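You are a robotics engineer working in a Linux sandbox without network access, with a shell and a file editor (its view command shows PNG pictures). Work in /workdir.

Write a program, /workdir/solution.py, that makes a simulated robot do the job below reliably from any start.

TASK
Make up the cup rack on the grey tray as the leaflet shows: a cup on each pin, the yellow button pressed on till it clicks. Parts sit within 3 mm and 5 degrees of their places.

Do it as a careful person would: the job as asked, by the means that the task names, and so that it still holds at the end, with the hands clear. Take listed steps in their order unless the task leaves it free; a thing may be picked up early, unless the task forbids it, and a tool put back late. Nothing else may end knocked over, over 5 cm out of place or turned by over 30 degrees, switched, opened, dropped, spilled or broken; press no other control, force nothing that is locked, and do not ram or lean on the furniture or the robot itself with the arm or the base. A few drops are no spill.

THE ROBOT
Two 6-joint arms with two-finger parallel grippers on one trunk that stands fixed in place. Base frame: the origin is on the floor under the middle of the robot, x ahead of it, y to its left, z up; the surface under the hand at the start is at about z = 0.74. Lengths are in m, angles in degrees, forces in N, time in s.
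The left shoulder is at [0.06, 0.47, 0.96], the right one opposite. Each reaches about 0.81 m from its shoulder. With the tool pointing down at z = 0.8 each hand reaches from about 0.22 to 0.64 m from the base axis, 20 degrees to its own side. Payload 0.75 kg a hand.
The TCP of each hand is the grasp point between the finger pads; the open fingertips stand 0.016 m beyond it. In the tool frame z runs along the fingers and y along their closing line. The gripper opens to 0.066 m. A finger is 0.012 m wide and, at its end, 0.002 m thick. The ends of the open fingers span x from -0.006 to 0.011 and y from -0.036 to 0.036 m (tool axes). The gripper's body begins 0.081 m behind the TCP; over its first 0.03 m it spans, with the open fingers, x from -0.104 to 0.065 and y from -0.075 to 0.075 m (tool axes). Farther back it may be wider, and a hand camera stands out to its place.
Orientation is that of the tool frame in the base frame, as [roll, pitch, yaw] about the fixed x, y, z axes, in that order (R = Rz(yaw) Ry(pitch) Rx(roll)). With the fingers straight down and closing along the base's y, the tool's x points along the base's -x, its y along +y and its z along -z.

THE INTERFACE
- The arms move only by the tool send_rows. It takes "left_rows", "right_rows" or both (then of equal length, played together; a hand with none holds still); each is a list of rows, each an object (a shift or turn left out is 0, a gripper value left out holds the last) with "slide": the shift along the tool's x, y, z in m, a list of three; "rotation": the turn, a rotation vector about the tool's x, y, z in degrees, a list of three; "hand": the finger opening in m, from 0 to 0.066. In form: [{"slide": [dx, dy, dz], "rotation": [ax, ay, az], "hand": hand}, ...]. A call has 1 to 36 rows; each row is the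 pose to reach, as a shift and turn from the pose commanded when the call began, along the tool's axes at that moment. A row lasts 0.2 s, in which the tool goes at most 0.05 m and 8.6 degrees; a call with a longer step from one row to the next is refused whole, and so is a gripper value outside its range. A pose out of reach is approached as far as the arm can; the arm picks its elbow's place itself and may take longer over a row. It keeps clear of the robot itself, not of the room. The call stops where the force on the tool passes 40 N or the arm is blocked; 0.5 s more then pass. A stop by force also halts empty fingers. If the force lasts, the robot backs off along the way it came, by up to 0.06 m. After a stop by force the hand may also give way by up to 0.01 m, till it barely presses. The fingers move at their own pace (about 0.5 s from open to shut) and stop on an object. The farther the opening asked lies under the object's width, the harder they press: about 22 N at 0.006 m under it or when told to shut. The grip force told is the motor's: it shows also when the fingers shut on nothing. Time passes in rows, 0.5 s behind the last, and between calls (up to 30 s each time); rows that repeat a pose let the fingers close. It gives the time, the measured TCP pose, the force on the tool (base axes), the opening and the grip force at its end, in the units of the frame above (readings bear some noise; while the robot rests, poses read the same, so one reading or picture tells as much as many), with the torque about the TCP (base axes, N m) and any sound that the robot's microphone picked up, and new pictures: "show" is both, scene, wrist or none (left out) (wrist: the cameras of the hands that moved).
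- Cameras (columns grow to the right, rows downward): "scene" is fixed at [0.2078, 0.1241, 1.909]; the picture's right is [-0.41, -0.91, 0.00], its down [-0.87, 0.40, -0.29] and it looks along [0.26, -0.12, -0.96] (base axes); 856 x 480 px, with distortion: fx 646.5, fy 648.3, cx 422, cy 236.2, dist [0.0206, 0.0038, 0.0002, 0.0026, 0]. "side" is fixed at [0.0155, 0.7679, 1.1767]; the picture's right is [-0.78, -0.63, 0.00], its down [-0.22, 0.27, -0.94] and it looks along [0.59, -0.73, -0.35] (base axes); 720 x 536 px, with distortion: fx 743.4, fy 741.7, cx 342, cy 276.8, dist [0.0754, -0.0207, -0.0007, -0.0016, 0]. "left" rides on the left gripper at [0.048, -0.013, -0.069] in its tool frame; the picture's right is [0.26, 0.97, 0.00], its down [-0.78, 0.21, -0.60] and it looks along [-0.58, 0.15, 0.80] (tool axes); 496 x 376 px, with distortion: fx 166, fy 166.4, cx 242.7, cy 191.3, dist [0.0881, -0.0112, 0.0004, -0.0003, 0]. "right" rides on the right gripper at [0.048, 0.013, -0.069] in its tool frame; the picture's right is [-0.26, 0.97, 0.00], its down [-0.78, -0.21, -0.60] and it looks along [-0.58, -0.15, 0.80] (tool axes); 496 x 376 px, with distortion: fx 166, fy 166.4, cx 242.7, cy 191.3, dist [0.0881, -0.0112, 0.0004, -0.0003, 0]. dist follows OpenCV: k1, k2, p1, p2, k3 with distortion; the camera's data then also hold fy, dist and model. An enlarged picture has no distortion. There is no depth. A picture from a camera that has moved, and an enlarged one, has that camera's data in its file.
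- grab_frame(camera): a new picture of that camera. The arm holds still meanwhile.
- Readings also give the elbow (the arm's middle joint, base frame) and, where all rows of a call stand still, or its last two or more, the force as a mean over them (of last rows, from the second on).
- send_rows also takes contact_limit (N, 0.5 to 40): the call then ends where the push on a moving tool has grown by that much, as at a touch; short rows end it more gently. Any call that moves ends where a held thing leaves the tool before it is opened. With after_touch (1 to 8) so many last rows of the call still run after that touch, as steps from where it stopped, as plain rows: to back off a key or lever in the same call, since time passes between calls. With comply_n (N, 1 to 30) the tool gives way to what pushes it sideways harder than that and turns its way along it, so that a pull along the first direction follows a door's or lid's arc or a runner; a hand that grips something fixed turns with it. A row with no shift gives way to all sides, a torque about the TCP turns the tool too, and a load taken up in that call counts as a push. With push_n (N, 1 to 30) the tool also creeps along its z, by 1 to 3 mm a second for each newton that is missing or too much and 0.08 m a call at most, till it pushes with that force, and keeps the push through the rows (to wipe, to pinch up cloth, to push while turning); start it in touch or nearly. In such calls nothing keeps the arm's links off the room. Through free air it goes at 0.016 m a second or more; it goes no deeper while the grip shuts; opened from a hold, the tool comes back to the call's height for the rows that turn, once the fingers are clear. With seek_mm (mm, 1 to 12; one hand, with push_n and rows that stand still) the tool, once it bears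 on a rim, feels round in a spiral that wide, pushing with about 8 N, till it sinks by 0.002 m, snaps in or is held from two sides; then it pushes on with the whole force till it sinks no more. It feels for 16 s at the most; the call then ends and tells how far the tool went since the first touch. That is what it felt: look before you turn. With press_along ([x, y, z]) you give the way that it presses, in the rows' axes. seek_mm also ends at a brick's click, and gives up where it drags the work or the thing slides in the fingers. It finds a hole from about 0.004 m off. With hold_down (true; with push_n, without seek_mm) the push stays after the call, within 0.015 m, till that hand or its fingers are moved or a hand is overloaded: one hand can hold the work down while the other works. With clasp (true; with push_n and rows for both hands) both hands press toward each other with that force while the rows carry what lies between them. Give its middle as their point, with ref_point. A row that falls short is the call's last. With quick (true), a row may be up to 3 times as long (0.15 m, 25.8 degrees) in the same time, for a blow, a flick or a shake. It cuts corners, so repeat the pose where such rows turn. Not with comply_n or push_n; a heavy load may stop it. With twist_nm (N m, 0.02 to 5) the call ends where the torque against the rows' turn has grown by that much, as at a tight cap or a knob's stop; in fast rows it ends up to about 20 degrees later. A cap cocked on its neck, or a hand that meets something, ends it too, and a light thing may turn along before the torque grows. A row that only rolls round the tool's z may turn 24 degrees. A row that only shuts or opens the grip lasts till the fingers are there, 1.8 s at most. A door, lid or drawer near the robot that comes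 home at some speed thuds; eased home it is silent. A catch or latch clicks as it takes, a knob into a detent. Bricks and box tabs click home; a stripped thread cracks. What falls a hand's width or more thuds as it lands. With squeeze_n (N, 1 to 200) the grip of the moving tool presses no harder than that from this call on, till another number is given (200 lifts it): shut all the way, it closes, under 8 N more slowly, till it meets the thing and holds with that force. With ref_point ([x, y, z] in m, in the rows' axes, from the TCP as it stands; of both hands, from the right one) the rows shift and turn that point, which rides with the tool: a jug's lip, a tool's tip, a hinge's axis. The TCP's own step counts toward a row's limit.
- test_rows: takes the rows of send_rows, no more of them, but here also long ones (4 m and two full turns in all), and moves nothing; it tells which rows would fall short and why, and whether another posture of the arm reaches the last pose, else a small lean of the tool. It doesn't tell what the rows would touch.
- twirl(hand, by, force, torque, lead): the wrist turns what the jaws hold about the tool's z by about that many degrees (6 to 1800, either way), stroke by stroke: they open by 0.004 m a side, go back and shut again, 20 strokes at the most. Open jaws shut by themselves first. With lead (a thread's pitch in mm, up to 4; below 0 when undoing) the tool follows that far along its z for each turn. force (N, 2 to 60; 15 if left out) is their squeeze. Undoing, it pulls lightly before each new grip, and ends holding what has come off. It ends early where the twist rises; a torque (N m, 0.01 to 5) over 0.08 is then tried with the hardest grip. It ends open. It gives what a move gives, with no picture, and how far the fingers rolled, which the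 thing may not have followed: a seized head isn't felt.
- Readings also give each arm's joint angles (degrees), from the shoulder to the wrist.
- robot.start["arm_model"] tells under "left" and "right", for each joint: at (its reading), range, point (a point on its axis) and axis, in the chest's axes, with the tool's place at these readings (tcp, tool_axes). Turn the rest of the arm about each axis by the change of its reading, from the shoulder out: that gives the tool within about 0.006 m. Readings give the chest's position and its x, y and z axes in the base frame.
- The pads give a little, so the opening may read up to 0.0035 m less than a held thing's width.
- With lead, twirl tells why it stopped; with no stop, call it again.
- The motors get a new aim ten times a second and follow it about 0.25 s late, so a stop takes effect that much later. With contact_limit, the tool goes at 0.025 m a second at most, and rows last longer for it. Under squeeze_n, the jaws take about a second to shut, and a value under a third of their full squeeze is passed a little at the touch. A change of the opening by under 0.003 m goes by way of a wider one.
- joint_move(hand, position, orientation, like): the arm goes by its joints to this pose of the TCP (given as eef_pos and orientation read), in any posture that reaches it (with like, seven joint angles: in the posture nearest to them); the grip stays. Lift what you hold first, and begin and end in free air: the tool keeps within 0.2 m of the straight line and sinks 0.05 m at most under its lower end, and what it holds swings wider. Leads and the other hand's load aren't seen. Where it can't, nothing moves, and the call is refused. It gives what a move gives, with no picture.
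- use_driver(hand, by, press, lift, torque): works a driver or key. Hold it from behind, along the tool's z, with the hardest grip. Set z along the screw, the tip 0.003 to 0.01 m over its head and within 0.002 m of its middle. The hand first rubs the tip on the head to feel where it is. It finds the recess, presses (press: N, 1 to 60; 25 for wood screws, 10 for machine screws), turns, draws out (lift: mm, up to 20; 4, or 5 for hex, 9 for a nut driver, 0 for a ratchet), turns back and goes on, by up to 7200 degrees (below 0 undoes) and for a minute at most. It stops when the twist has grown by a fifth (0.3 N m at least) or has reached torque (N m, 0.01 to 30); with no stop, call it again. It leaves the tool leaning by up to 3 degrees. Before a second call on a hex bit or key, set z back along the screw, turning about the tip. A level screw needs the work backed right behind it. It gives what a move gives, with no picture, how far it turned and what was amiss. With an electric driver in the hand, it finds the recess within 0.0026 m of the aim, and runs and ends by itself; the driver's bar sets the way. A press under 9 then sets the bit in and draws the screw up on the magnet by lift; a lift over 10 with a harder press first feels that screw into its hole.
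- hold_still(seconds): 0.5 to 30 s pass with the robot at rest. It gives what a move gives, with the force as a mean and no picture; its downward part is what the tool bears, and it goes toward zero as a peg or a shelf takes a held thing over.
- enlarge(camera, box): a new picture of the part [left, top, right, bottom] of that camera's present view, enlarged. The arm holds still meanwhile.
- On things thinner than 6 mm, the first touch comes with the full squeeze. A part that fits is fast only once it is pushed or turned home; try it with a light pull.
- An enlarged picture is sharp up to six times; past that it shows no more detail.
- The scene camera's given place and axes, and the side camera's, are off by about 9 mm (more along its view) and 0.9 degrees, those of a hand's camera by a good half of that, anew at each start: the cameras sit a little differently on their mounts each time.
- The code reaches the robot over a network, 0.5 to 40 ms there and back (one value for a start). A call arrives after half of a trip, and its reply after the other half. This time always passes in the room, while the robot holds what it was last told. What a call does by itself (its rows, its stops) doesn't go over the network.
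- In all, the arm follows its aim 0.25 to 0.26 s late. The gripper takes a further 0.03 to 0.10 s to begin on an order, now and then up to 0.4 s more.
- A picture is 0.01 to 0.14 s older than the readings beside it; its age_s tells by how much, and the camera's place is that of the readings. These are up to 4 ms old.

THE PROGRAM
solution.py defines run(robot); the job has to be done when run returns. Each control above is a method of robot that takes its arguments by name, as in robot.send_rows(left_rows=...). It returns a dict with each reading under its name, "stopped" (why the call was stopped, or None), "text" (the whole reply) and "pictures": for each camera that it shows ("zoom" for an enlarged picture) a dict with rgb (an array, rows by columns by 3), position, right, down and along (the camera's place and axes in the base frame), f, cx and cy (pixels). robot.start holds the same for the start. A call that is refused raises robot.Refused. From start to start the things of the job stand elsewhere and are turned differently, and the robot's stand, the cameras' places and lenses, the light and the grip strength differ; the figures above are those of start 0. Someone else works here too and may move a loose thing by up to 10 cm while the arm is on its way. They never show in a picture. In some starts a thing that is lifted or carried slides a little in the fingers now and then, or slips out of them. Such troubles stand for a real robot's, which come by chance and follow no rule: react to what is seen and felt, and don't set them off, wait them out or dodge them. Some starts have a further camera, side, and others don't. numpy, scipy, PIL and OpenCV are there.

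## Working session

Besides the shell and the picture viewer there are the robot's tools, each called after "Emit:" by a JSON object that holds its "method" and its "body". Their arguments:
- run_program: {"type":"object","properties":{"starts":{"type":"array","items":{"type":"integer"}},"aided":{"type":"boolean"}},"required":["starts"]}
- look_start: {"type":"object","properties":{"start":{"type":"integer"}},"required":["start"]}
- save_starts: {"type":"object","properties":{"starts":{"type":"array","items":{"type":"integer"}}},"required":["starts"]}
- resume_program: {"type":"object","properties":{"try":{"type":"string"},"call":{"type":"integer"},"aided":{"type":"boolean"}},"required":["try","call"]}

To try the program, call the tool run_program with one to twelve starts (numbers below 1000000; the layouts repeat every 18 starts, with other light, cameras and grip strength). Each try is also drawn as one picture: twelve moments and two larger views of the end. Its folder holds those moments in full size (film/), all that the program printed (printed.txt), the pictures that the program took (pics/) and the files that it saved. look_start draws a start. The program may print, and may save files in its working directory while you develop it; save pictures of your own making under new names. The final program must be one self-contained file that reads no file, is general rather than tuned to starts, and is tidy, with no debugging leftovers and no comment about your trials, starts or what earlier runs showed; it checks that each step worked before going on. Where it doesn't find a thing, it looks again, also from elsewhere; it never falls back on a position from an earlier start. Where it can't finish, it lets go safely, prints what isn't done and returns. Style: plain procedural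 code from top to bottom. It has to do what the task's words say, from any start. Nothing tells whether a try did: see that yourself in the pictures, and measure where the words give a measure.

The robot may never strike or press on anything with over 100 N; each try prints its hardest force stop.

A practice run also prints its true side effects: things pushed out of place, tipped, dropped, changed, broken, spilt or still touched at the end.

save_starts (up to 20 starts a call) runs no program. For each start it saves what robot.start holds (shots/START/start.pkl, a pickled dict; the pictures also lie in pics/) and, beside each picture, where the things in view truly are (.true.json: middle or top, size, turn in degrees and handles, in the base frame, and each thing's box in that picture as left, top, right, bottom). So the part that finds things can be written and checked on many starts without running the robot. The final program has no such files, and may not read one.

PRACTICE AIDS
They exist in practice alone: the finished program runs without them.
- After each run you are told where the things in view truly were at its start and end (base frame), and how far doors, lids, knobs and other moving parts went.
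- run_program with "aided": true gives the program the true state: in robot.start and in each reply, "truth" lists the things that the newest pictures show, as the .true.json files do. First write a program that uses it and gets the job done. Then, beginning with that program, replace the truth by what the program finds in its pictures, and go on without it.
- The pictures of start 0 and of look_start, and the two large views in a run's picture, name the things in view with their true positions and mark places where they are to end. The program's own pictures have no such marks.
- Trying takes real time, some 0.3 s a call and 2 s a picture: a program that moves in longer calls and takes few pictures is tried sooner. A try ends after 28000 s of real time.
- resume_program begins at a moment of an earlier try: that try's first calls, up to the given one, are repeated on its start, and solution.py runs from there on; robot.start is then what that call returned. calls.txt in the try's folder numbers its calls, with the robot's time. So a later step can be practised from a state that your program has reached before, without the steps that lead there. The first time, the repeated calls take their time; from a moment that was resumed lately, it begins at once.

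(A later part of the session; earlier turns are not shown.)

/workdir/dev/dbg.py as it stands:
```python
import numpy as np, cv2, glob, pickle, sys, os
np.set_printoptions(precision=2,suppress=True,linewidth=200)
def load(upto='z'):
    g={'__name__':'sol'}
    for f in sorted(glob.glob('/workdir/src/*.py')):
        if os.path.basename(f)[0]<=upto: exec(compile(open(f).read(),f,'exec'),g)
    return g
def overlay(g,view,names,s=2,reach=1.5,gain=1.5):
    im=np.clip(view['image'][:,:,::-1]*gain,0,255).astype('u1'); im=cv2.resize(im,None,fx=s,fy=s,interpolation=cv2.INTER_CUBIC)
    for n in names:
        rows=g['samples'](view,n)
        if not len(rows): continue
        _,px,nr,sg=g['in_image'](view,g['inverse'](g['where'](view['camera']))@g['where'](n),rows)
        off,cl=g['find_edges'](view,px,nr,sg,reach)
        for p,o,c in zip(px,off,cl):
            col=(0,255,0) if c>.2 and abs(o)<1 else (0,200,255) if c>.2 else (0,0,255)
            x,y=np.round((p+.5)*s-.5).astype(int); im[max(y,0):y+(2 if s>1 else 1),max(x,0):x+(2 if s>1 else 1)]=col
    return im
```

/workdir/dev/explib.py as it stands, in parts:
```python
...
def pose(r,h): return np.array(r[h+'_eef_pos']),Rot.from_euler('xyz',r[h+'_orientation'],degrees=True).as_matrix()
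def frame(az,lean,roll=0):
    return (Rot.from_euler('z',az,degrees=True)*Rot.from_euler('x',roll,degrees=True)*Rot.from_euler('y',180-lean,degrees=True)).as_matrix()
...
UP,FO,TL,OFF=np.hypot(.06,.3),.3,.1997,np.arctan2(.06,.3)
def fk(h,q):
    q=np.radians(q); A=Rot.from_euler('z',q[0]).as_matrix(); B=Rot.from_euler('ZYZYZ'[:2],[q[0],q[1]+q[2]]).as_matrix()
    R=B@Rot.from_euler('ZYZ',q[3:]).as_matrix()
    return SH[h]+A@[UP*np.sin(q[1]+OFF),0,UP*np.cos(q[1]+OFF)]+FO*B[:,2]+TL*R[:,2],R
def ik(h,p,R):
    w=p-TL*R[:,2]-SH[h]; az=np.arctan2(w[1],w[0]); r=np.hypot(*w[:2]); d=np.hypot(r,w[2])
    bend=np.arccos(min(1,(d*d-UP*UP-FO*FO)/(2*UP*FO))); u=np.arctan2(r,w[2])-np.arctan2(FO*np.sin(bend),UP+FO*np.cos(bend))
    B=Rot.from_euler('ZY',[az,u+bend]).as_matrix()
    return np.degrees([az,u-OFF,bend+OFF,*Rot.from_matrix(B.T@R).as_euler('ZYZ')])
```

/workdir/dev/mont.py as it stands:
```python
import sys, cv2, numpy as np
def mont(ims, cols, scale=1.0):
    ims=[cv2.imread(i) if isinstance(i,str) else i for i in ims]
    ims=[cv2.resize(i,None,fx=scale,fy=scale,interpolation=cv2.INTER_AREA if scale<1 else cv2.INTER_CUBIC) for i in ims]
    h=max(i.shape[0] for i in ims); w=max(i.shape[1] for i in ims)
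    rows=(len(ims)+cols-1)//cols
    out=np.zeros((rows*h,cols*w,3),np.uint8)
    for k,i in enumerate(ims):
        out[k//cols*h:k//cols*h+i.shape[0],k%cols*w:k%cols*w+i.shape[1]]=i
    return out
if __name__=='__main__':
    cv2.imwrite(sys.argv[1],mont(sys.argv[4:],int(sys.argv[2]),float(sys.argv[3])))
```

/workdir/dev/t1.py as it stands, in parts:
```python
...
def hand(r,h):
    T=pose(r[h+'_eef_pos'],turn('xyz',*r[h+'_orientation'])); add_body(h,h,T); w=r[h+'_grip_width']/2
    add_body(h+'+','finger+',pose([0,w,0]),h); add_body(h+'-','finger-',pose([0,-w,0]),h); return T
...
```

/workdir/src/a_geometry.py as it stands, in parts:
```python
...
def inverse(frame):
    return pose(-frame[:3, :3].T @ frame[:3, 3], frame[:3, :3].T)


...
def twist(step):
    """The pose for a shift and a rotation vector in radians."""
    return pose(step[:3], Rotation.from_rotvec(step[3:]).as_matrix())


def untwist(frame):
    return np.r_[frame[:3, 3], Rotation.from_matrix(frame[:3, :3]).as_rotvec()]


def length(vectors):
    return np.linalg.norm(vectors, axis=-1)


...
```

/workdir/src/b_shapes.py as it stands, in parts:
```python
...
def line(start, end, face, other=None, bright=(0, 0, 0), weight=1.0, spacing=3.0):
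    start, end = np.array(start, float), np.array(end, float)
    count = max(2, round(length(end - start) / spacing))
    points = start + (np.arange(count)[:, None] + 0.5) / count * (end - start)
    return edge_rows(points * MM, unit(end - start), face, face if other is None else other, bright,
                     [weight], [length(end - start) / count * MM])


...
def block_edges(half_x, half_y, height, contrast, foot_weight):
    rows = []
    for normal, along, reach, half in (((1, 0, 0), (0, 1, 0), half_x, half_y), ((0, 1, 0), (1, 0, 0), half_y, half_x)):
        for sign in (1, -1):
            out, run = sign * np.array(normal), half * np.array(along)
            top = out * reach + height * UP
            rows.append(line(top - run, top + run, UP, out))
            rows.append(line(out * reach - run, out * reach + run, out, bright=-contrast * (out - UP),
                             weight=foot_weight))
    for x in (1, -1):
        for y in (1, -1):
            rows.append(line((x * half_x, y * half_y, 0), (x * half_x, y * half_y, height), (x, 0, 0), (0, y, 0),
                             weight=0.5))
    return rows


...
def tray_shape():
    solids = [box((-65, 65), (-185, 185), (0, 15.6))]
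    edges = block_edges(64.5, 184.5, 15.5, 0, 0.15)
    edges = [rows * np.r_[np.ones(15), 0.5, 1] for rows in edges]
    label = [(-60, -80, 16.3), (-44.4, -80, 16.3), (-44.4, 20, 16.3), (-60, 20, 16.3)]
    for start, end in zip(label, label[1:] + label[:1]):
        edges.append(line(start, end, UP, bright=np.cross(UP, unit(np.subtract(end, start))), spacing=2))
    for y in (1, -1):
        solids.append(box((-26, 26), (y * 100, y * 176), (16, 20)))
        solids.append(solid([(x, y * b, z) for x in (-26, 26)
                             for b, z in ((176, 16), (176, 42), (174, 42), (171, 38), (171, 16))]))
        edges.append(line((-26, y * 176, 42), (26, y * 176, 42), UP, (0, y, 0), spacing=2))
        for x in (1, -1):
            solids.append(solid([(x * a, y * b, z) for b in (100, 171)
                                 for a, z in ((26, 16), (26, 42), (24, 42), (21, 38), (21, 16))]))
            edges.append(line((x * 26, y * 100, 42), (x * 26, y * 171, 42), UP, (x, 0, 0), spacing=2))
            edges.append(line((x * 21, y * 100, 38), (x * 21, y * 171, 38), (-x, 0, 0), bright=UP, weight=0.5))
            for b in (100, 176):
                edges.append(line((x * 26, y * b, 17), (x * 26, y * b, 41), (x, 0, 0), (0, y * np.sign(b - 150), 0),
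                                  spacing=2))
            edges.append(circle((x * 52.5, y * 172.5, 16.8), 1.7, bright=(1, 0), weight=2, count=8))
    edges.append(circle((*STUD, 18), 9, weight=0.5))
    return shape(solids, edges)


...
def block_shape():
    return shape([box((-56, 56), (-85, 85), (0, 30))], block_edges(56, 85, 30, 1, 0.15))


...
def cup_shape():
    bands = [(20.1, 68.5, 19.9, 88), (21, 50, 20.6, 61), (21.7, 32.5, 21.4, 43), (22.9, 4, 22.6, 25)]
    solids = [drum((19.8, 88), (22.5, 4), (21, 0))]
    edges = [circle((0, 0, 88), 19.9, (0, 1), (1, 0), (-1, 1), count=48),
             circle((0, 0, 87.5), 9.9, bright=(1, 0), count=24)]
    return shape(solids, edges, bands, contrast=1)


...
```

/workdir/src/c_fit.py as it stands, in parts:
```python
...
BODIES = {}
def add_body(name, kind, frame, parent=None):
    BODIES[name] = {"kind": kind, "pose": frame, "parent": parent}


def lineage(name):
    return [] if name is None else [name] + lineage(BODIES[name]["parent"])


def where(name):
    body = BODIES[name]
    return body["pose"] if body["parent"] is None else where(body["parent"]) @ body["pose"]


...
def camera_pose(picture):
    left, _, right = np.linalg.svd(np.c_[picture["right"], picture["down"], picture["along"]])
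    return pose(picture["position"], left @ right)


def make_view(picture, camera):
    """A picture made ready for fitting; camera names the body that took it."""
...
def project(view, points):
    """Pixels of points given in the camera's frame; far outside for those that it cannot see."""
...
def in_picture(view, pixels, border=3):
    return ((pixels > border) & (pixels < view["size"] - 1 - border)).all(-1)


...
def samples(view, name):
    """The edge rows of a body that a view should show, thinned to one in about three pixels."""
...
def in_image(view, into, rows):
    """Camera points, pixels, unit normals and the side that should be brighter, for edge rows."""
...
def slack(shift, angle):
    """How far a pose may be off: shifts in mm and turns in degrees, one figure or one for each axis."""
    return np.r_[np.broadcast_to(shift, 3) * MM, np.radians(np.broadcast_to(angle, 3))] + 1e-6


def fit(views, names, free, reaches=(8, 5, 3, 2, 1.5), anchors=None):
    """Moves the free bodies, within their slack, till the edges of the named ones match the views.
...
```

View /workdir/dev/a.png

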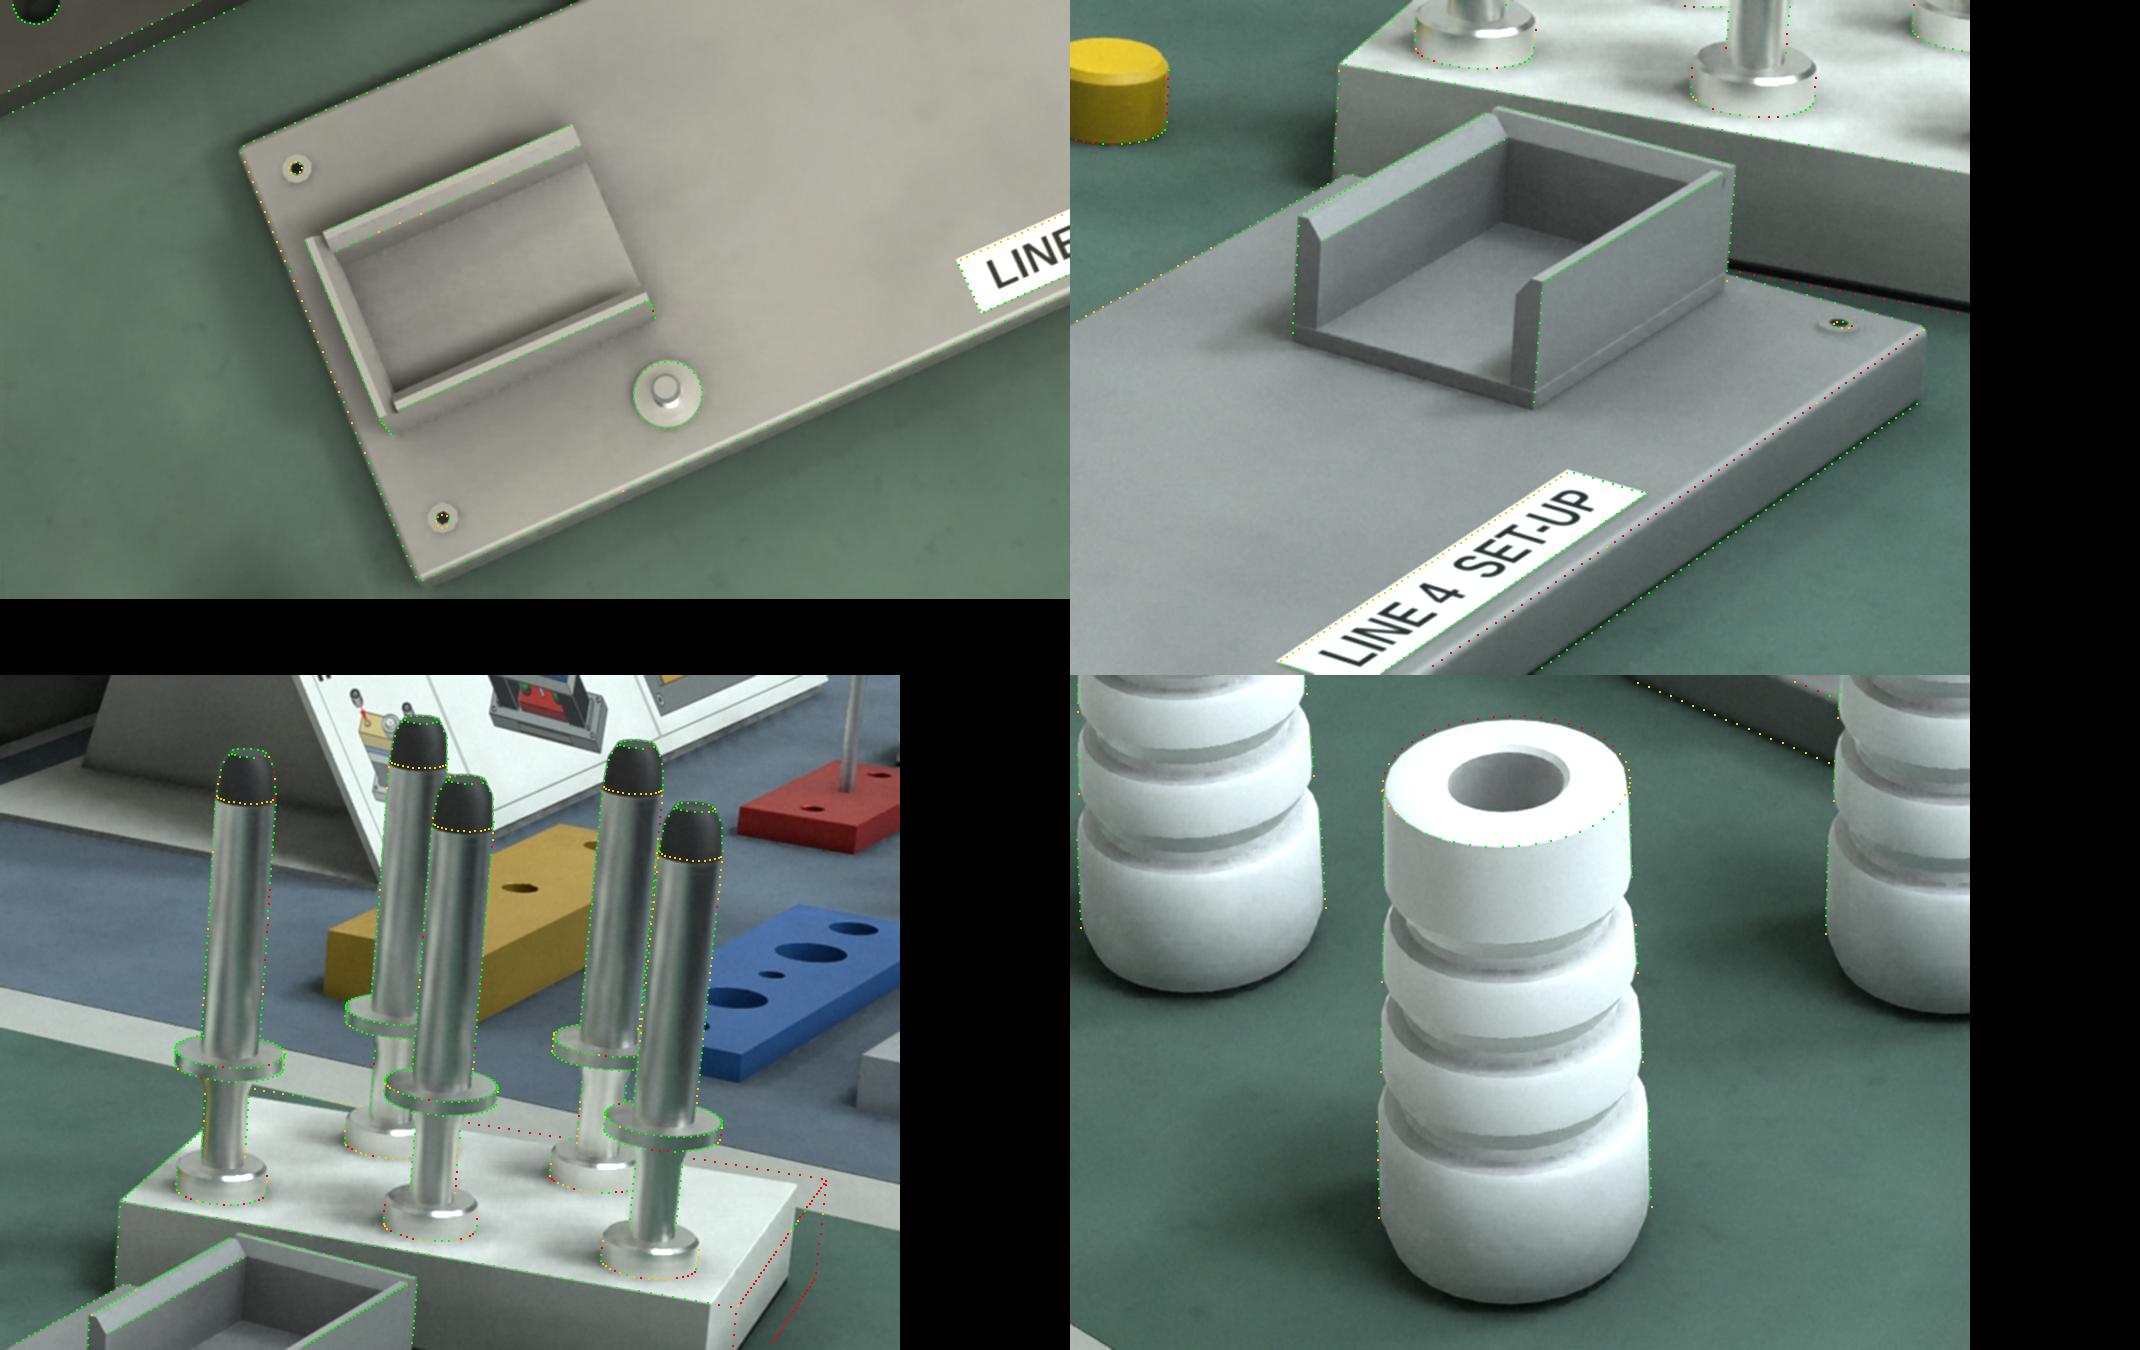

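```bash
cd /workdir; sed -i 's/box((-56, 56), (-85, 85), (0, 30))\], block_edges(56, 85, 30/box((-50, 50), (-82, 82), (0, 30))], block_edges(50, 82, 30/; s/circle((0, 0, 87.5), 9.9/circle((0, 0, 88), 9.9/' src/b_shapes.py
cat >> src/c_fit.py <<'E'
def edge_maps(view, blur):
    """For each of twelve directions, how near a clear edge lies that brightens that way."""
    if ("maps", blur) not in view:
        image = view["image"]
        across, down = (cv2.Sobel(image, -1, *order, scale=1 / 8) for order in ((1, 0), (0, 1)))
        size = np.sqrt((across ** 2 + down ** 2).mean(2) * 60 / (image.mean(2) + 10))
        angle = np.arctan2(down.sum(2), across.sum(2))
        clear = np.clip(size - 0.9, 0, None)
        clear = clear / (clear + 2.5) * (size / (cv2.dilate(size, np.ones((3, 3))) + 1e-6)) ** 2
        disc = cv2.getStructuringElement(cv2.MORPH_ELLIPSE, (2 * blur - 1, 2 * blur - 1))
        maps = np.array([cv2.GaussianBlur(cv2.dilate(clear * np.clip(np.cos(angle - k * np.pi / 6), 0, 1) ** 8, disc),
                                          (0, 0), 0.5 * blur) for k in range(12)], np.float32)
        view["maps", blur] = np.concatenate([maps, np.maximum(maps, np.roll(maps, 6, 0))])
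    return view["maps", blur]


def edge_scores(view, pixels, normals, signs, weights, blur):
    """The mean edge match of each set of pixels; the last axis but one runs along a set."""
    normals = normals * np.where(signs < 0, -1, 1)[..., None]
    layer = np.round(np.arctan2(normals[..., 1], normals[..., 0]) * 6 / np.pi).astype(int) % 12 + 12 * (signs == 0)
    spots = np.clip(np.round(pixels).astype(int), 0, view["size"] - 1)
    match = edge_maps(view, blur)[layer, spots[..., 1], spots[..., 0]] * in_picture(view, pixels, 1)
    return (match * weights).sum(-1) / weights.sum(-1)


def grid(*ranges):
    """All steps that the given (extent, spacing) pairs span: three shifts in mm, three turns in degrees."""
    axes = [np.arange(-round(extent / spacing), round(extent / spacing) + 1) * spacing for extent, spacing in ranges]
    return np.stack(np.meshgrid(*axes), -1).reshape(-1, 6) * np.r_[[MM] * 3, np.radians([1] * 3)]


def search(view, names, body, steps, about, count=3, blur=2):
    """The best distinct poses of a body among steps that are taken in the frame `about`."""
    camera = inverse(where(view["camera"]))
    sets = [(name, samples(view, name)) for name in names]
    seen = [in_image(view, camera @ where(name), rows) + (rows[:, 15],) for name, rows in sets if len(rows)]
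    if not seen:
        return []
    points, _, normals, signs, weights = (np.concatenate(column) for column in zip(*seen))
    keep = np.arange(0, len(points), len(points) // 300 + 1)
    moves = np.tile(np.eye(4), (len(steps), 1, 1))
    moves[:, :3, :3], moves[:, :3, 3] = Rotation.from_rotvec(steps[:, 3:]).as_matrix(), steps[:, :3]
    moves = about @ moves @ inverse(about)
    apparent = camera @ (np.linalg.inv(moves) if body in lineage(view["camera"]) else moves) @ inverse(camera)
    pixels = project(view, points[keep] @ apparent[:, :3, :3].transpose(0, 2, 1) + apparent[:, None, :3, 3])
    scores = edge_scores(view, pixels, normals[keep], signs[keep], weights[keep], blur)
    parent = where(body) @ inverse(BODIES[body]["pose"])
    best = []
    while len(best) < count and scores.max() > 0:
        top = scores.argmax()
        best.append(inverse(parent) @ moves[top] @ where(body))
        scores[length(pixels - pixels[top]).mean(1) < 2.5 * blur] = 0
    return best


E
cat > dev/t2.py <<'E'
from t1 import *
import explib as X
W=pickle.load(open('w0.pkl','rb'))
L=pickle.load(open('../runs/007_start0/log.pkl','rb'))
out=[];ims=[]
for t,r,c,_ in L:
    if t not in('hyst','rand'): continue
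    BODIES.clear(); BODIES.update({k:dict(v) for k,v in W.items()}); names=[n for n in BODIES if n!='block']
    h=list(r['pictures'])[0]; p=r['pictures'][h]; T=hand(r,h)
    add_body('cam',None,inverse(T)@camera_pose(p),h); v=make_view(p,'cam')
    t0=time.time(); best=None
    for P in search(v,names,h,grid((0,1),(0,1),(0,1),(8,.8),(8,.8),(6,2)),where('cam')):
        BODIES[h]['pose']=P; q=fit([v],names,{h:slack(10,5)},(5,3,2,2,1.5),{h:T}); q=np.array(list(q.values())); s=(q[:,0]@q[:,1])/q[:,0].sum()
        if best is None or s>best[0]: best=s,where(h)
    BODIES[h]['pose']=best[1]; A=best[1]
    qr=X.ik(h,T[:3,3],T[:3,:3]); qt=X.ik(h,A[:3,3],A[:3,:3])
    out.append((t,h,T,A,r[h+'_joint angles'],c[h]))
    if t=='rand' or len(out)<25: print(t,h[0],'%.2f %.1fs'%(best[0],time.time()-t0),(A[:3,3]-T[:3,3])*1e3,np.degrees(untwist(inverse(T)@A)[3:]),qt-qr, qr.round(0) if t=='rand' else '')
    if len(out) in(1,50,55,66): ims.append(overlay(g,v,names))
pickle.dump(out,open('t2.pkl','wb'))
cv2.imwrite('a.png',mont(ims,2))
E
cd dev; python3 t2.py
```

```text
hyst l 0.69 0.5s [ 2.35 -2.51  1.61] [-0.7   4.59  0.57] [-0.3   3.77 -7.74  0.9   8.55 -0.12] 
hyst l 0.70 0.4s [ 2.65 -3.21  1.89] [-0.76  4.74  0.46] [-0.36  4.05 -8.3   0.97  8.99 -0.29] 
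hyst l 0.69 0.4s [ 2.66 -3.49  1.87] [-0.8   4.78  0.43] [-0.4   4.12 -8.44  1.01  9.1  -0.37] 
hyst l 0.69 0.4s [ 2.64 -2.91  1.54] [-0.8   4.72  0.49] [-0.36  3.99 -8.14  0.99  8.87 -0.25] 
hyst l 0.70 0.4s [3.35 3.12 3.33] [-0.71  5.38  0.06] [ 0.18  3.54 -7.72  0.8   9.54 -0.04] 
hyst l 0.71 0.4s [3.41 3.59 2.7 ] [-0.71  5.28  0.16] [ 0.21  3.5  -7.5   0.81  9.26  0.1 ] 
hyst l 0.79 0.4s [ 6.45  0.52 -5.37] [-1.37  4.17  0.63] [-0.05  4.12 -6.92  1.61  6.93 -0.07] 
hyst l 0.70 0.4s [3.89 3.37 3.03] [-0.51  5.32  0.12] [ 0.27  3.63 -7.81  0.65  9.48  0.21] 
hyst l 0.71 0.4s [3.67 5.04 2.87] [-0.73  5.62  0.27] [ 0.3   3.55 -7.65  0.89  9.68  0.29] 
hyst l 0.70 0.4s [ 2.97 -1.61  1.05] [-0.65  4.56  0.64] [-0.22  3.78 -7.64  0.89  8.39  0.11] 
hyst l 0.71 0.4s [3.21 3.72 2.74] [-0.63  5.32  0.13] [ 0.21  3.41 -7.38  0.82  9.26  0.04] 
hyst l 0.71 0.4s [3.16 3.5  2.45] [-0.68  5.32  0.1 ] [ 0.18  3.45 -7.39  0.84  9.23 -0.02] 
hyst l 0.71 0.4s [2.91 3.5  2.62] [-0.77  5.28  0.11] [ 0.15  3.35 -7.26  0.89  9.17 -0.08] 
hyst l 0.70 0.4s [2.9  3.33 2.69] [-0.83  5.28  0.09] [ 0.12  3.39 -7.32  0.94  9.21 -0.15] 
hyst l 0.70 0.4s [2.43 3.31 2.46] [-0.82  5.23  0.07] [ 0.1   3.29 -7.1   0.95  9.03 -0.24] 
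hyst l 0.69 0.4s [ 3.93 -4.74 -1.26] [-1.73  5.22 -0.34] [-0.71  5.07 -9.63  2.    9.8  -1.87] 
hyst l 0.70 0.4s [ 2.4  -3.22  1.15] [-0.9   4.67  0.43] [-0.4   3.92 -7.97  1.09  8.72 -0.46] 
hyst l 0.74 0.4s [ 5.46 -0.22 -5.97] [-1.72  4.17  0.47] [-0.24  4.02 -6.67  1.96  6.84 -0.69] 
hyst l 0.72 0.4s [ 4.64 -4.66 -3.25] [-2.17  5.04 -0.45] [-0.77  5.09 -9.28  2.45  9.3  -2.33] 
hyst l 0.68 0.4s [ 3.09 -5.25 -0.18] [-1.53  5.06 -0.12] [-0.7   4.75 -9.27  1.75  9.63 -1.61] 
hyst l 0.68 0.4s [ 3.1  -5.3  -0.27] [-1.6   5.06 -0.19] [-0.71  4.77 -9.3   1.85  9.63 -1.78] 
hyst l 0.72 0.4s [ 4.59 -1.52 -5.36] [-1.86  4.25  0.39] [-0.43  4.07 -6.93  2.17  7.14 -1.13] 
hyst l 0.76 0.5s [ 5.01 -0.31 -6.26] [-1.69  4.03  0.61] [-0.24  3.83 -6.28  1.95  6.51 -0.63] 
hyst l 0.75 0.4s [ 5.24  0.12 -6.45] [-1.69  3.97  0.66] [-0.18  3.77 -6.12  1.91  6.36 -0.49] 
rand l 0.81 0.4s [  2.9    1.99 -11.06] [1.   3.05 1.12] [-0.1   2.73 -3.24  1.76  3.28  0.24] [-46.  35.  67. -15.  66.  47.]
rand l 0.89 0.4s [ 7.69  1.19 -9.87] [-1.86  3.38  1.08] [ 0.04  3.5  -4.32  1.81  4.32  0.29] [-44.  21.  79.   2.  60.  -4.]
rand l 0.75 0.5s [ 5.15  3.23 -7.42] [-0.56  3.63  0.99] [ 0.02  2.61 -2.42  1.83  3.07  0.33] [-44.   8.  97.  -3.  66.  19.]
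rand l 0.81 0.5s [10.86  4.58 -9.46] [-2.34  3.14  0.88] [ 0.68  3.33 -4.19  1.49  4.38  1.24] [-61.  29.  64.   4.  74. -13.]
rand l 0.83 0.4s [ 8.    3.97 -7.3 ] [-2.7   2.88  1.01] [ 0.31  3.01 -2.81  1.76  3.34  0.63] [-43.   3.  97.   5.  67. -18.]
rand l 0.86 0.4s [ 8.7   4.07 -8.92] [-2.96  2.84  0.91] [ 0.29  3.67 -4.87  1.83  4.84  0.75] [-50.  31.  68.   5.  70. -20.]
rand l 0.80 0.4s [ 8.89  5.66 -7.2 ] [-3.64  1.97  0.57] [ 0.5   3.25 -3.91  1.75  4.34  1.  ] [-53.  25.  67.   5.  83. -37.]
rand l 0.71 0.5s [ 6.97 13.16 -8.56] [-0.46  3.1   1.09] [ 1.05  1.18 -0.66  1.12  2.39  2.03] [-50.  34.  55.  -2.  83.  14.]
rand l 0.79 0.4s [  3.76   1.66 -11.14] [0.47 3.38 0.75] [-0.17  3.6  -5.03  1.82  4.33 -0.01] [-45.  39.  48. -12.  78.  38.]
rand l 0.72 0.5s [ 7.71  5.26 -5.54] [-0.04  3.67  0.58] [ 0.49  3.02 -3.9   1.48  4.25  1.12] [-54.  28.  62.  -1.  90.  22.]
rand l 0.74 0.4s [ 7.59 10.99 -8.29] [-1.8   3.13  1.14] [ 0.79  2.01 -2.15  1.44  3.41  1.71] [-55.  38.  56.   1.  80.  -7.]
rand l 0.62 0.4s [ 6.14  5.28 -5.92] [-3.69  1.49  1.48] [ 0.16  2.69 -2.87  1.87  3.71  1.01] [-43.  15.  90.   8.  68. -42.]
rand l 0.82 0.5s [ 9.16  5.4  -6.87] [-3.71  1.84  0.69] [ 0.54  3.23 -3.74  1.67  4.2   1.07] [-51.  19.  73.   7.  80. -40.]
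rand l 0.82 0.4s [ 8.2   4.83 -7.59] [-3.05  2.59  0.71] [ 0.37  3.65 -4.92  1.65  4.86  0.94] [-48.  30.  63.   4.  79. -25.]
rand r 0.81 0.5s [-5.6  -0.64 -0.03] [-0.1  -2.53 -1.56] [ 1.04 -2.26  3.87 -1.9  -3.48  0.37] [ 46.  18.  77. -10.  72.  36.]
rand r 0.72 0.4s [ 1.26 -4.33 -2.6 ] [ 1.97 -0.49 -2.08] [ 0.04 -0.82  1.92 -1.11 -2.8  -1.53] [ 30.  14.  99.  19.  48. -45.]
rand r 0.82 0.4s [ 3.82 -1.57 -1.96] [ 2.25 -1.12 -0.91] [ 0.01 -2.87  5.7  -1.2  -5.05 -1.19] [ 52.  43.  35.   4.  97. -35.]
rand r 0.81 0.5s [-5.5   0.44  0.1 ] [-0.41 -2.61 -1.44] [ 1.1  -2.32  4.2  -1.84 -3.82  0.48] [ 53.  26.  66. -11.  77.  42.]
rand r 0.72 0.5s [ 1.76 -3.12 -0.64] [ 2.14 -0.94 -1.55] [ 0.2  -1.25  2.06 -1.52 -2.65 -0.87] [ 40.  19.  88.   1.  73. -28.]
rand r 0.78 0.5s [ 0.79 -3.01 -0.61] [ 1.45 -1.85 -1.09] [ 0.22 -2.13  3.7  -1.27 -3.56 -0.8 ] [51. 27. 60.  1. 88. -6.]
rand r 0.73 0.4s [-4.23 -0.94  0.2 ] [-0.05 -2.28 -1.45] [ 0.9  -1.82  2.71 -1.4  -2.77  0.08] [46. 12. 96. -4. 68. 32.]
rand r 0.79 0.5s [-0.32 -2.82 -0.69] [ 1.61 -1.85 -1.19] [ 0.39 -2.07  3.6  -1.49 -3.52 -0.6 ] [46. 26. 65.  1. 83. -5.]
rand r 0.73 0.5s [ 3.8  -3.29 -1.65] [ 2.27 -0.48 -1.4 ] [ 0.01 -1.    1.82 -1.44 -2.66 -1.04] [ 41.  15.  86.   6.  74. -40.]
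rand r 0.79 0.4s [-4.46 -1.37 -0.36] [ 0.16 -2.58 -1.32] [ 0.89 -2.45  4.17 -1.62 -3.78  0.03] [48. 23. 69. -4. 81. 30.]
rand r 0.77 0.4s [ 1.67 -1.53  0.74] [ 1.56 -1.74 -1.58] [ 0.2  -1.48  2.4  -1.2  -2.99 -1.  ] [ 56.  26.  77.   2.  72. -13.]
rand r 0.75 0.5s [ 1.84 -3.56 -0.72] [ 2.28 -0.83 -1.5 ] [ 0.19 -1.32  2.22 -1.62 -2.76 -0.86] [ 38.  22.  83.   1.  75. -30.]
rand r 0.81 0.4s [ 4.28 -2.62 -2.99] [ 2.09 -0.49 -1.67] [-0.09 -0.88  2.05 -0.99 -3.   -1.62] [ 46.  22.  78.  14.  68. -47.]
rand r 0.83 0.4s [ 3.95 -1.93 -1.59] [ 2.02 -0.97 -1.37] [-0.04 -1.48  2.91 -1.1  -3.35 -1.41] [ 52.  30.  57.   7.  83. -34.]
```

View /workdir/dev/a.png

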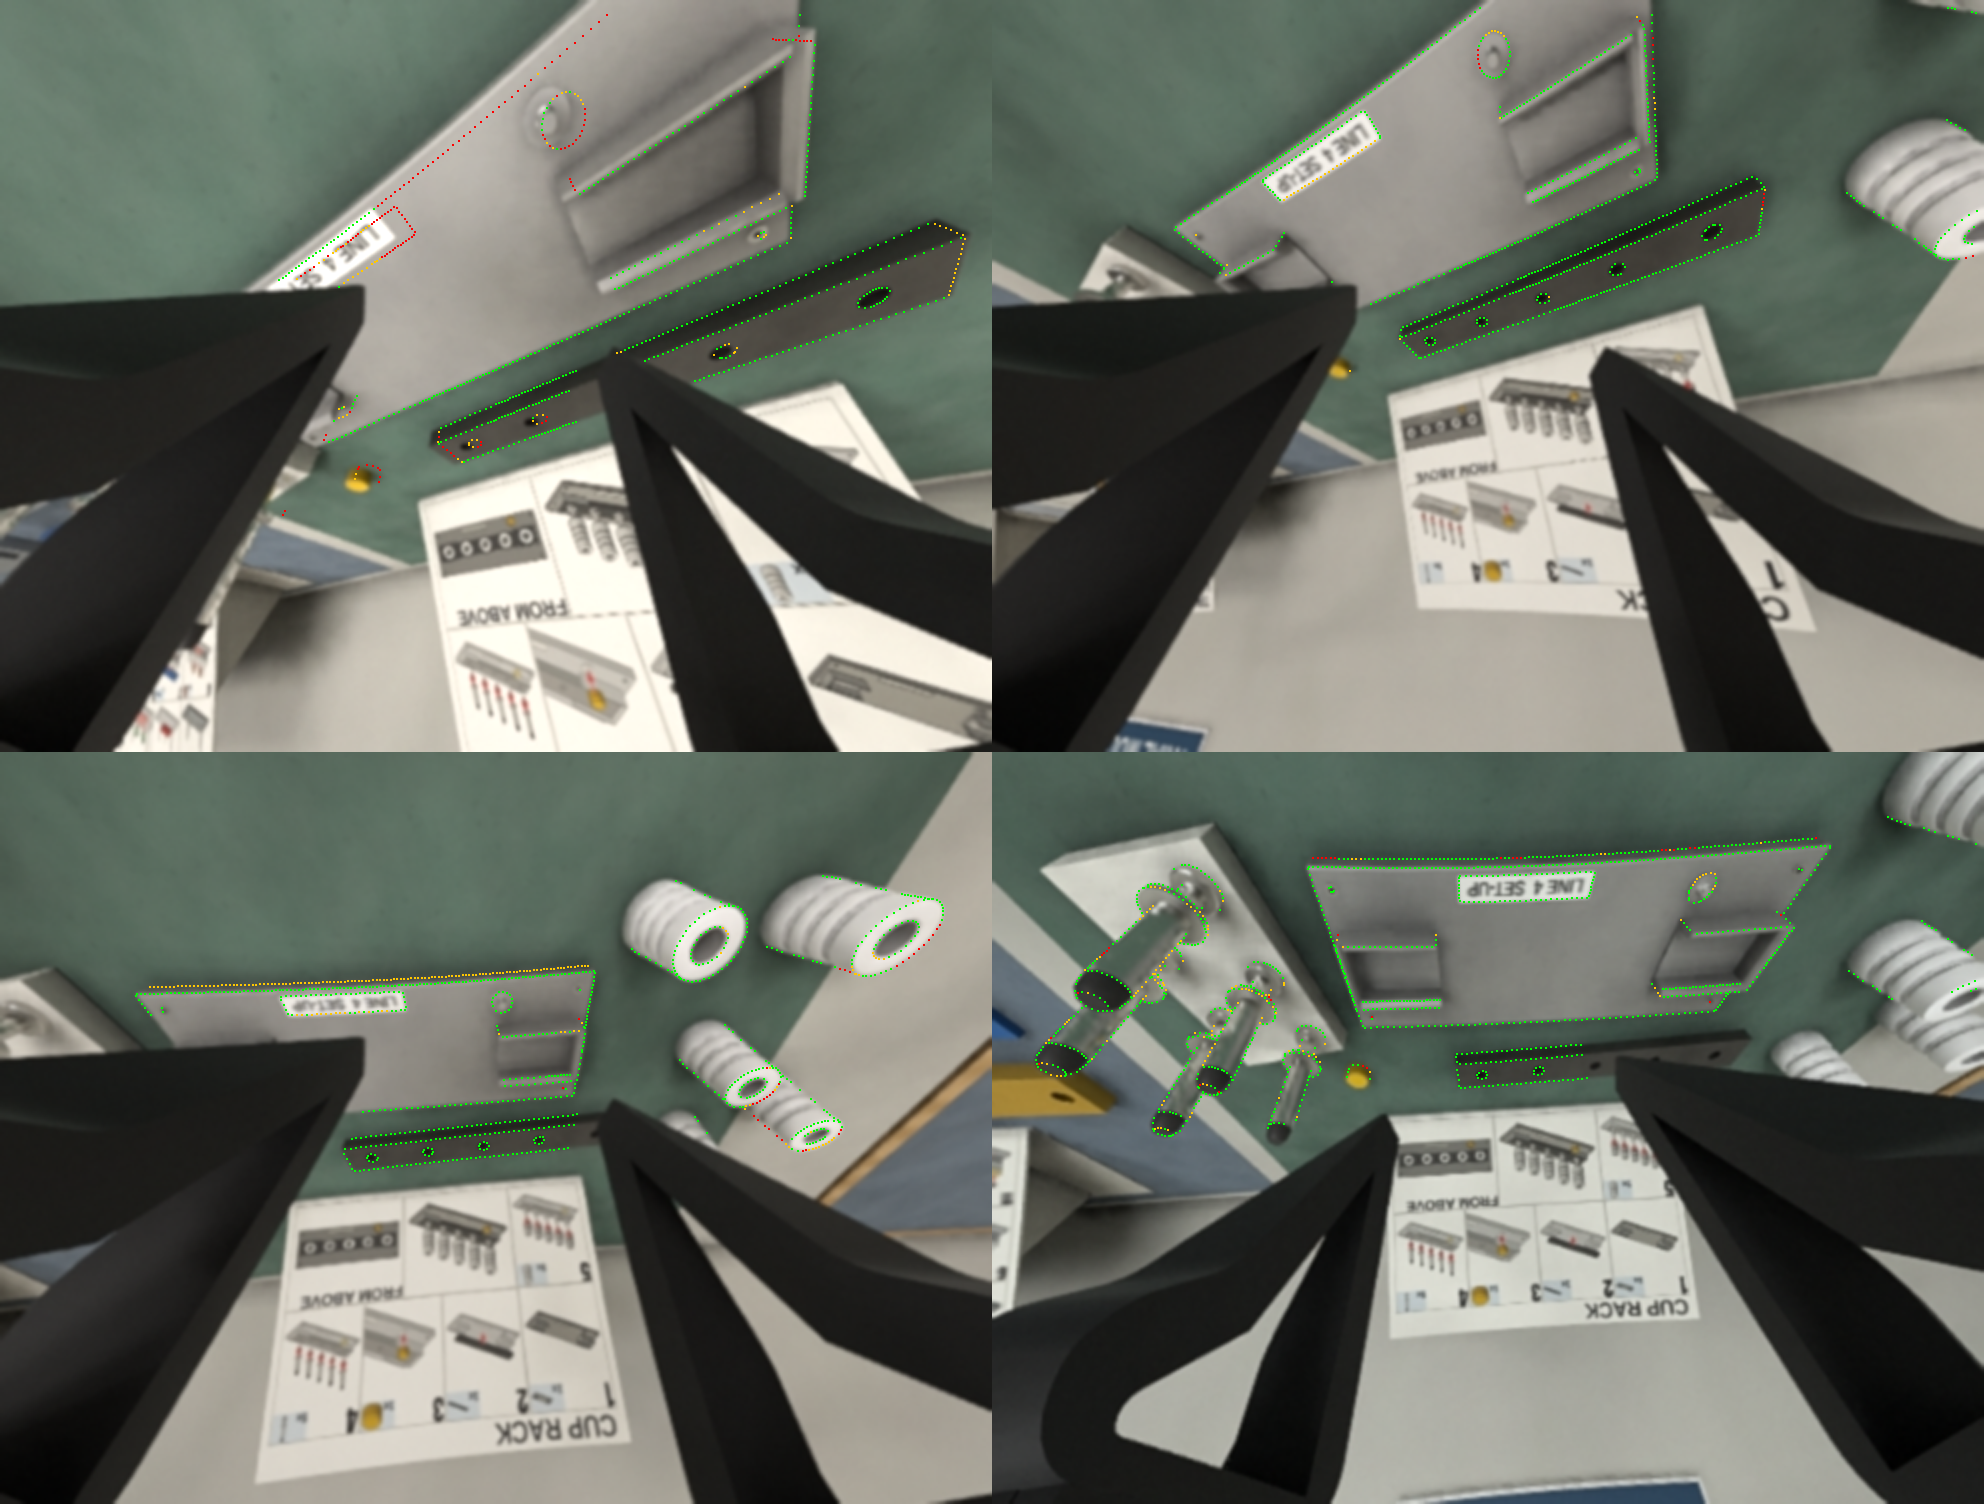

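```bash
cd /workdir; python3 - <<'E'
s=open('src/b_shapes.py').read()
s=s.replace("rows.append(line(top - run, top + run, UP, out))","rows.append(line(top - run, top + run, UP, out, bright=-out if contrast > 0 else (0, 0, 0)))")
s=s.replace("block_edges(64.5, 184.5, 15.5, 0, 0.15)","block_edges(64.5, 184.5, 15.5, 1, 0)")
s=s.replace("(-44.4,","(-44,")
open('src/b_shapes.py','w').write(s)
E
cat > dev/t3.py <<'E'
from t1 import *
import explib as X
W=pickle.load(open('w0.pkl','rb'))
L=pickle.load(open('../runs/007_start0/log.pkl','rb'))
S=pickle.load(open('../shots/0/start.pkl','rb'))
p0,R0=X.pose(S,'left'); D=R0@X.frame(0,0).T
out=[];E={'left':twist(np.r_[-.004,.005,.008,np.radians([-1.6,3.4,1])]),'right':twist(np.r_[0,0,0,np.radians([1.6,-1.4,-1.4])])}
def jr(r,h):
    j=np.array(r[h+'_joint angles'])[[0,1,3,4,5,6]]; return j*([-1,1,1,-1,1,-1] if h=='left' else 1)
for t,r,c,_ in L:
    if t not in('hyst','rand'): continue
    BODIES.clear(); BODIES.update({k:dict(v) for k,v in W.items()}); names=[n for n in BODIES if n!='block']
    h=list(r['pictures'])[0]; p=r['pictures'][h]; T=hand(r,h)
    add_body('cam',None,inverse(T)@camera_pose(p),h); v=make_view(p,'cam'); BODIES[h]['pose']=T@E[h]
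    best=None
    for P in search(v,names,h,np.random.default_rng(0).normal(size=(2000,6))*slack(4,1.2),where('cam')):
        BODIES[h]['pose']=P; q=fit([v],names,{h:slack(10,5)},(4,3,3,2,2,2,1.5,1.5,1.5),{h:T}); q=np.array(list(q.values())); s=(q[:,0]@q[:,1])/q[:,0].sum()
        if best is None or s>best[0]: best=s,where(h)
    A=best[1]; out.append((t,h,T,A,jr(r,h),c[h]))
    if t=='hyst':
        E[h]=inverse(T)@A; pc,Rc=c[h]; pc=p0+D@(pc-p0); Rc=D@Rc
        if len(out)<34: print('%.2f'%best[0],(A[:3,3]-T[:3,3])*1e3,np.degrees(untwist(E[h])[3:]),' read-cmd',(T[:3,3]-pc)*1e3,np.degrees(untwist(pose(axes=Rc.T@T[:3,:3]))[3:]))
pickle.dump(out,open('t2.pkl','wb'))
for h in HANDS:
    d=[o for o in out if o[1]==h and o[0]=='rand']
    def res(x):
        r=[]
        for _,_,T,A,q,_ in d:
            q=X.ik(h,T[:3,3],T[:3,:3]); r.append(untwist(inverse(pose(*X.fk(h,q+x[:6]))@twist(x[6:]*slack(1,1)))@A)/slack(1,.3))
        return np.r_[np.ravel(r),x/[3,3,3,3,3,3,5,5,5,.6,.6,.6]]
    from scipy.optimize import least_squares
    s=least_squares(res,np.zeros(12)); print(h,s.x,s.fun[:-12].reshape(-1,6).std(0)*[1,1,1,.3,.3,.3])
E
cd dev; python3 t3.py
```

```text
0.91 [ 6.31  3.34 -9.41] [-1.62  3.37  1.13]  read-cmd [0.67 0.18 2.72] [ 0.35 -0.01 -0.  ]
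0.91 [ 6.5   3.23 -9.31] [-1.63  3.32  1.15]  read-cmd [-0.86 -0.27  1.06] [0.31 0.29 0.08]
0.91 [ 6.48  3.05 -9.32] [-1.64  3.33  1.15]  read-cmd [-2.39 -1.74  1.81] [ 0.5   0.09 -0.13]
0.91 [ 6.3   3.23 -9.3 ] [-1.66  3.33  1.14]  read-cmd [-2.21 -2.51  2.85] [ 0.34 -0.32 -0.15]
0.90 [ 6.54  3.3  -9.17] [-1.63  3.31  1.12]  read-cmd [-3.02 -1.9   1.4 ] [ 0.36 -0.03 -0.26]
0.90 [ 6.53  3.25 -9.27] [-1.64  3.3   1.13]  read-cmd [-1.93 -1.8   0.74] [ 0.37  0.27 -0.36]
0.90 [ 6.65  3.28 -8.96] [-1.61  3.3   1.13]  read-cmd [-2.83 -2.91  1.57] [0.31 0.04 0.11]
0.90 [ 6.63  2.92 -9.  ] [-1.52  3.28  1.09]  read-cmd [-1.62 -2.43  2.41] [ 0.42 -0.27 -0.  ]
0.90 [ 6.45  4.44 -9.13] [-1.75  3.59  1.21]  read-cmd [ 0.07 -0.41  1.37] [ 0.11 -0.06  0.11]
0.90 [ 6.44  3.48 -9.02] [-1.6   3.32  1.14]  read-cmd [ 1.47  0.7  -0.66] [0.18 0.06 0.12]
0.90 [ 6.41  3.32 -9.16] [-1.58  3.33  1.13]  read-cmd [ 1.08  1.3  -3.8 ] [0.27 0.26 0.24]
0.90 [ 6.55  3.34 -9.59] [-1.61  3.31  1.13]  read-cmd [ 0.99  1.29 -4.75] [0.05 0.47 0.35]
0.90 [ 6.39  3.43 -9.25] [-1.63  3.31  1.15]  read-cmd [ 1.51  1.56 -6.29] [ 0.03  0.49 -0.03]
0.91 [ 6.6   3.48 -9.19] [-1.64  3.32  1.14]  read-cmd [ 0.84  1.43 -7.14] [-0.09  0.89  0.09]
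0.91 [ 6.23  3.49 -9.44] [-1.61  3.3   1.15]  read-cmd [ 1.37  1.48 -7.98] [ 0.23  0.99 -0.09]
0.92 [ 6.52  3.43 -9.39] [-1.6   3.32  1.16]  read-cmd [ 0.92  0.72 -8.83] [0.05 1.19 0.22]
0.92 [ 6.76  3.36 -9.29] [-1.63  3.35  1.14]  read-cmd [ 0.97  2.05 -9.59] [ 0.12  0.89 -0.16]
0.93 [ 6.39  3.56 -9.44] [-1.65  3.32  1.19]  read-cmd [  0.12   1.17 -10.04] [-0.    1.09 -0.04]
0.91 [ 6.25  3.79 -9.41] [-1.64  3.36  1.32]  read-cmd [ 1.59  1.07 -9.99] [ 0.    0.89 -0.21]
0.38 [  2.03  21.24 -25.1 ] [-1.65 -1.18  2.52]  read-cmd [  1.96   1.26 -10.25] [-0.17  0.98  0.1 ]
0.30 [-27.74  24.73 -23.54] [-3.88  4.3  -1.68]  read-cmd [ 1.83  0.84 -9.31] [0.16 1.07 0.02]
0.26 [-2.43 -0.93 -3.2 ] [ 1.82  1.62 -1.66]  read-cmd [ 2.12  1.11 -8.87] [0.21 0.86 0.05]/workdir/dev/t3.py:17: RuntimeWarning: invalid value encountered in scalar divide
  BODIES[h]['pose']=P; q=fit([v],names,{h:slack(10,5)},(4,3,3,2,2,2,1.5,1.5,1.5),{h:T}); q=np.array(list(q.values())); s=(q[:,0]@q[:,1])/q[:,0].sum()
Traceback (most recent call last):
  File "/workdir/dev/t3.py", line 19, in <module>
    A=best[1]; out.append((t,h,T,A,jr(r,h),c[h]))
      ~~~~^^^
TypeError: 'NoneType' object is not subscriptable
```

```bash
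cd /workdir/dev; python3 - <<'E'
import pickle,cv2
from mont import mont
L=pickle.load(open('../runs/007_start0/log.pkl','rb'))
P=[r['pictures']['left'] for t,r,c,_ in L if t=='hyst']
cv2.imwrite('a.png',mont([p['rgb'][:,:,::-1] for p in P[18:21]],3))
print([p['age_s'] for p in P[16:23]])
E
```

```text
[0.11, 0.09, 0.114, 0.103, 0.093, 0.107, 0.11]
```

View /workdir/dev/a.png

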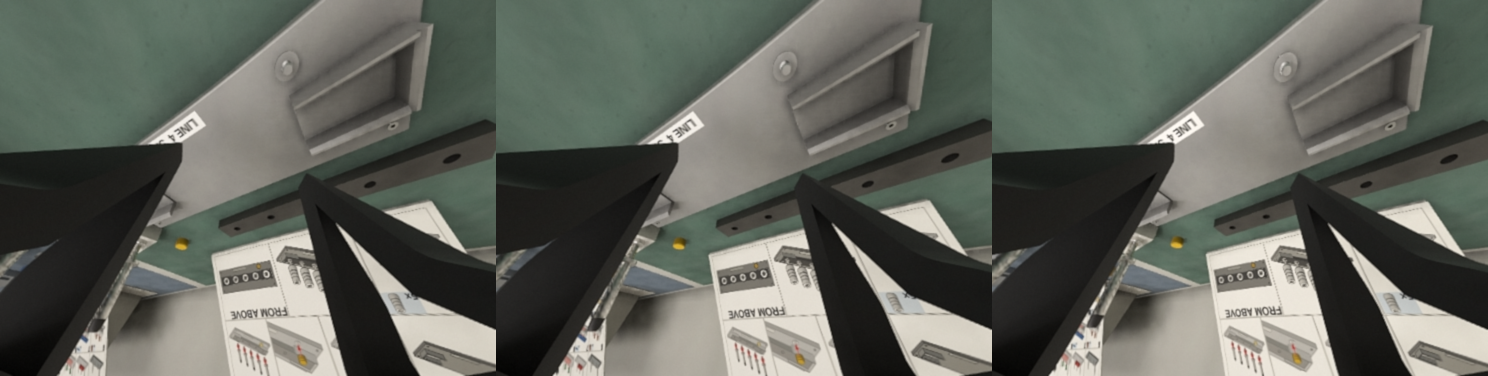

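```bash
cd /workdir; python3 - <<'E'
s=open('src/a_geometry.py').read()
s=s.replace("    return pose(-frame[:3, :3].T @ frame[:3, 3], frame[:3, :3].T)","    return np.linalg.inv(frame)")
open('src/a_geometry.py','w').write(s)
E
cd dev; python3 t3.py | tail -n +20
```

```text
0.92 [ 6.6   3.55 -9.62] [-1.59  3.25  1.24]  read-cmd [  1.96   1.26 -10.25] [-0.17  0.98  0.1 ]
0.92 [ 6.49  3.73 -9.57] [-1.59  3.25  1.23]  read-cmd [ 1.83  0.84 -9.31] [0.16 1.07 0.02]
0.92 [ 6.62  3.51 -9.72] [-1.61  3.31  1.25]  read-cmd [ 2.12  1.11 -8.87] [0.21 0.86 0.05]
0.91 [ 6.27  3.51 -9.74] [-1.59  3.25  1.24]  read-cmd [ 2.11  1.67 -9.54] [0.01 1.06 0.27]
0.91 [ 6.5   3.79 -9.74] [-1.6   3.24  1.25]  read-cmd [ 1.61  0.81 -9.5 ] [-0.14  1.14  0.3 ]
0.91 [ 6.54  3.78 -9.64] [-1.6   3.23  1.25]  read-cmd [-0.79 -0.13 -8.34] [0.08 1.06 0.17]
0.91 [ 6.56  3.5  -9.76] [-1.61  3.24  1.24]  read-cmd [-2.58 -1.79 -7.57] [0.31 0.76 0.05]
0.91 [ 6.64  3.49 -9.59] [-1.61  3.25  1.24]  read-cmd [-3.27 -2.06 -6.71] [ 0.33  0.67 -0.07]
0.91 [ 6.75  3.43 -9.67] [-1.6   3.24  1.26]  read-cmd [-2.94 -1.44 -5.55] [ 0.33  0.48 -0.28]
0.91 [ 6.43  3.36 -9.44] [-1.62  3.25  1.22]  read-cmd [-4.01 -1.43 -1.89] [ 0.23  0.69 -0.12]
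0.93 [ 6.35  3.23 -9.61] [-1.66  3.28  1.17]  read-cmd [-2.68 -0.63 -1.04] [ 0.32  0.39 -0.33]
0.92 [ 6.41  3.11 -9.31] [-1.62  3.28  1.19]  read-cmd [-3.13 -0.55  0.61] [0.26 0.39 0.04]
0.92 [ 6.55  3.05 -9.31] [-1.64  3.34  1.15]  read-cmd [-2.48 -0.08  1.87] [ 0.38  0.1  -0.08]
0.92 [ 6.66  3.2  -9.44] [-1.65  3.34  1.15]  read-cmd [-2.83 -1.02  1.92] [ 0.17 -0.01  0.1 ]
left [ 0.39  1.92 -2.28  1.29  3.43  0.9  -3.81  0.14  3.44 -0.48  0.28  0.04] [1.08 1.29 0.82 0.16 0.09 0.07]
right [ 0.9  -0.49  0.8  -1.49 -2.12 -0.17  6.78 -3.84  0.36  0.04 -0.17 -0.01] [0.6  0.5  0.61 0.1  0.14 0.09]
```

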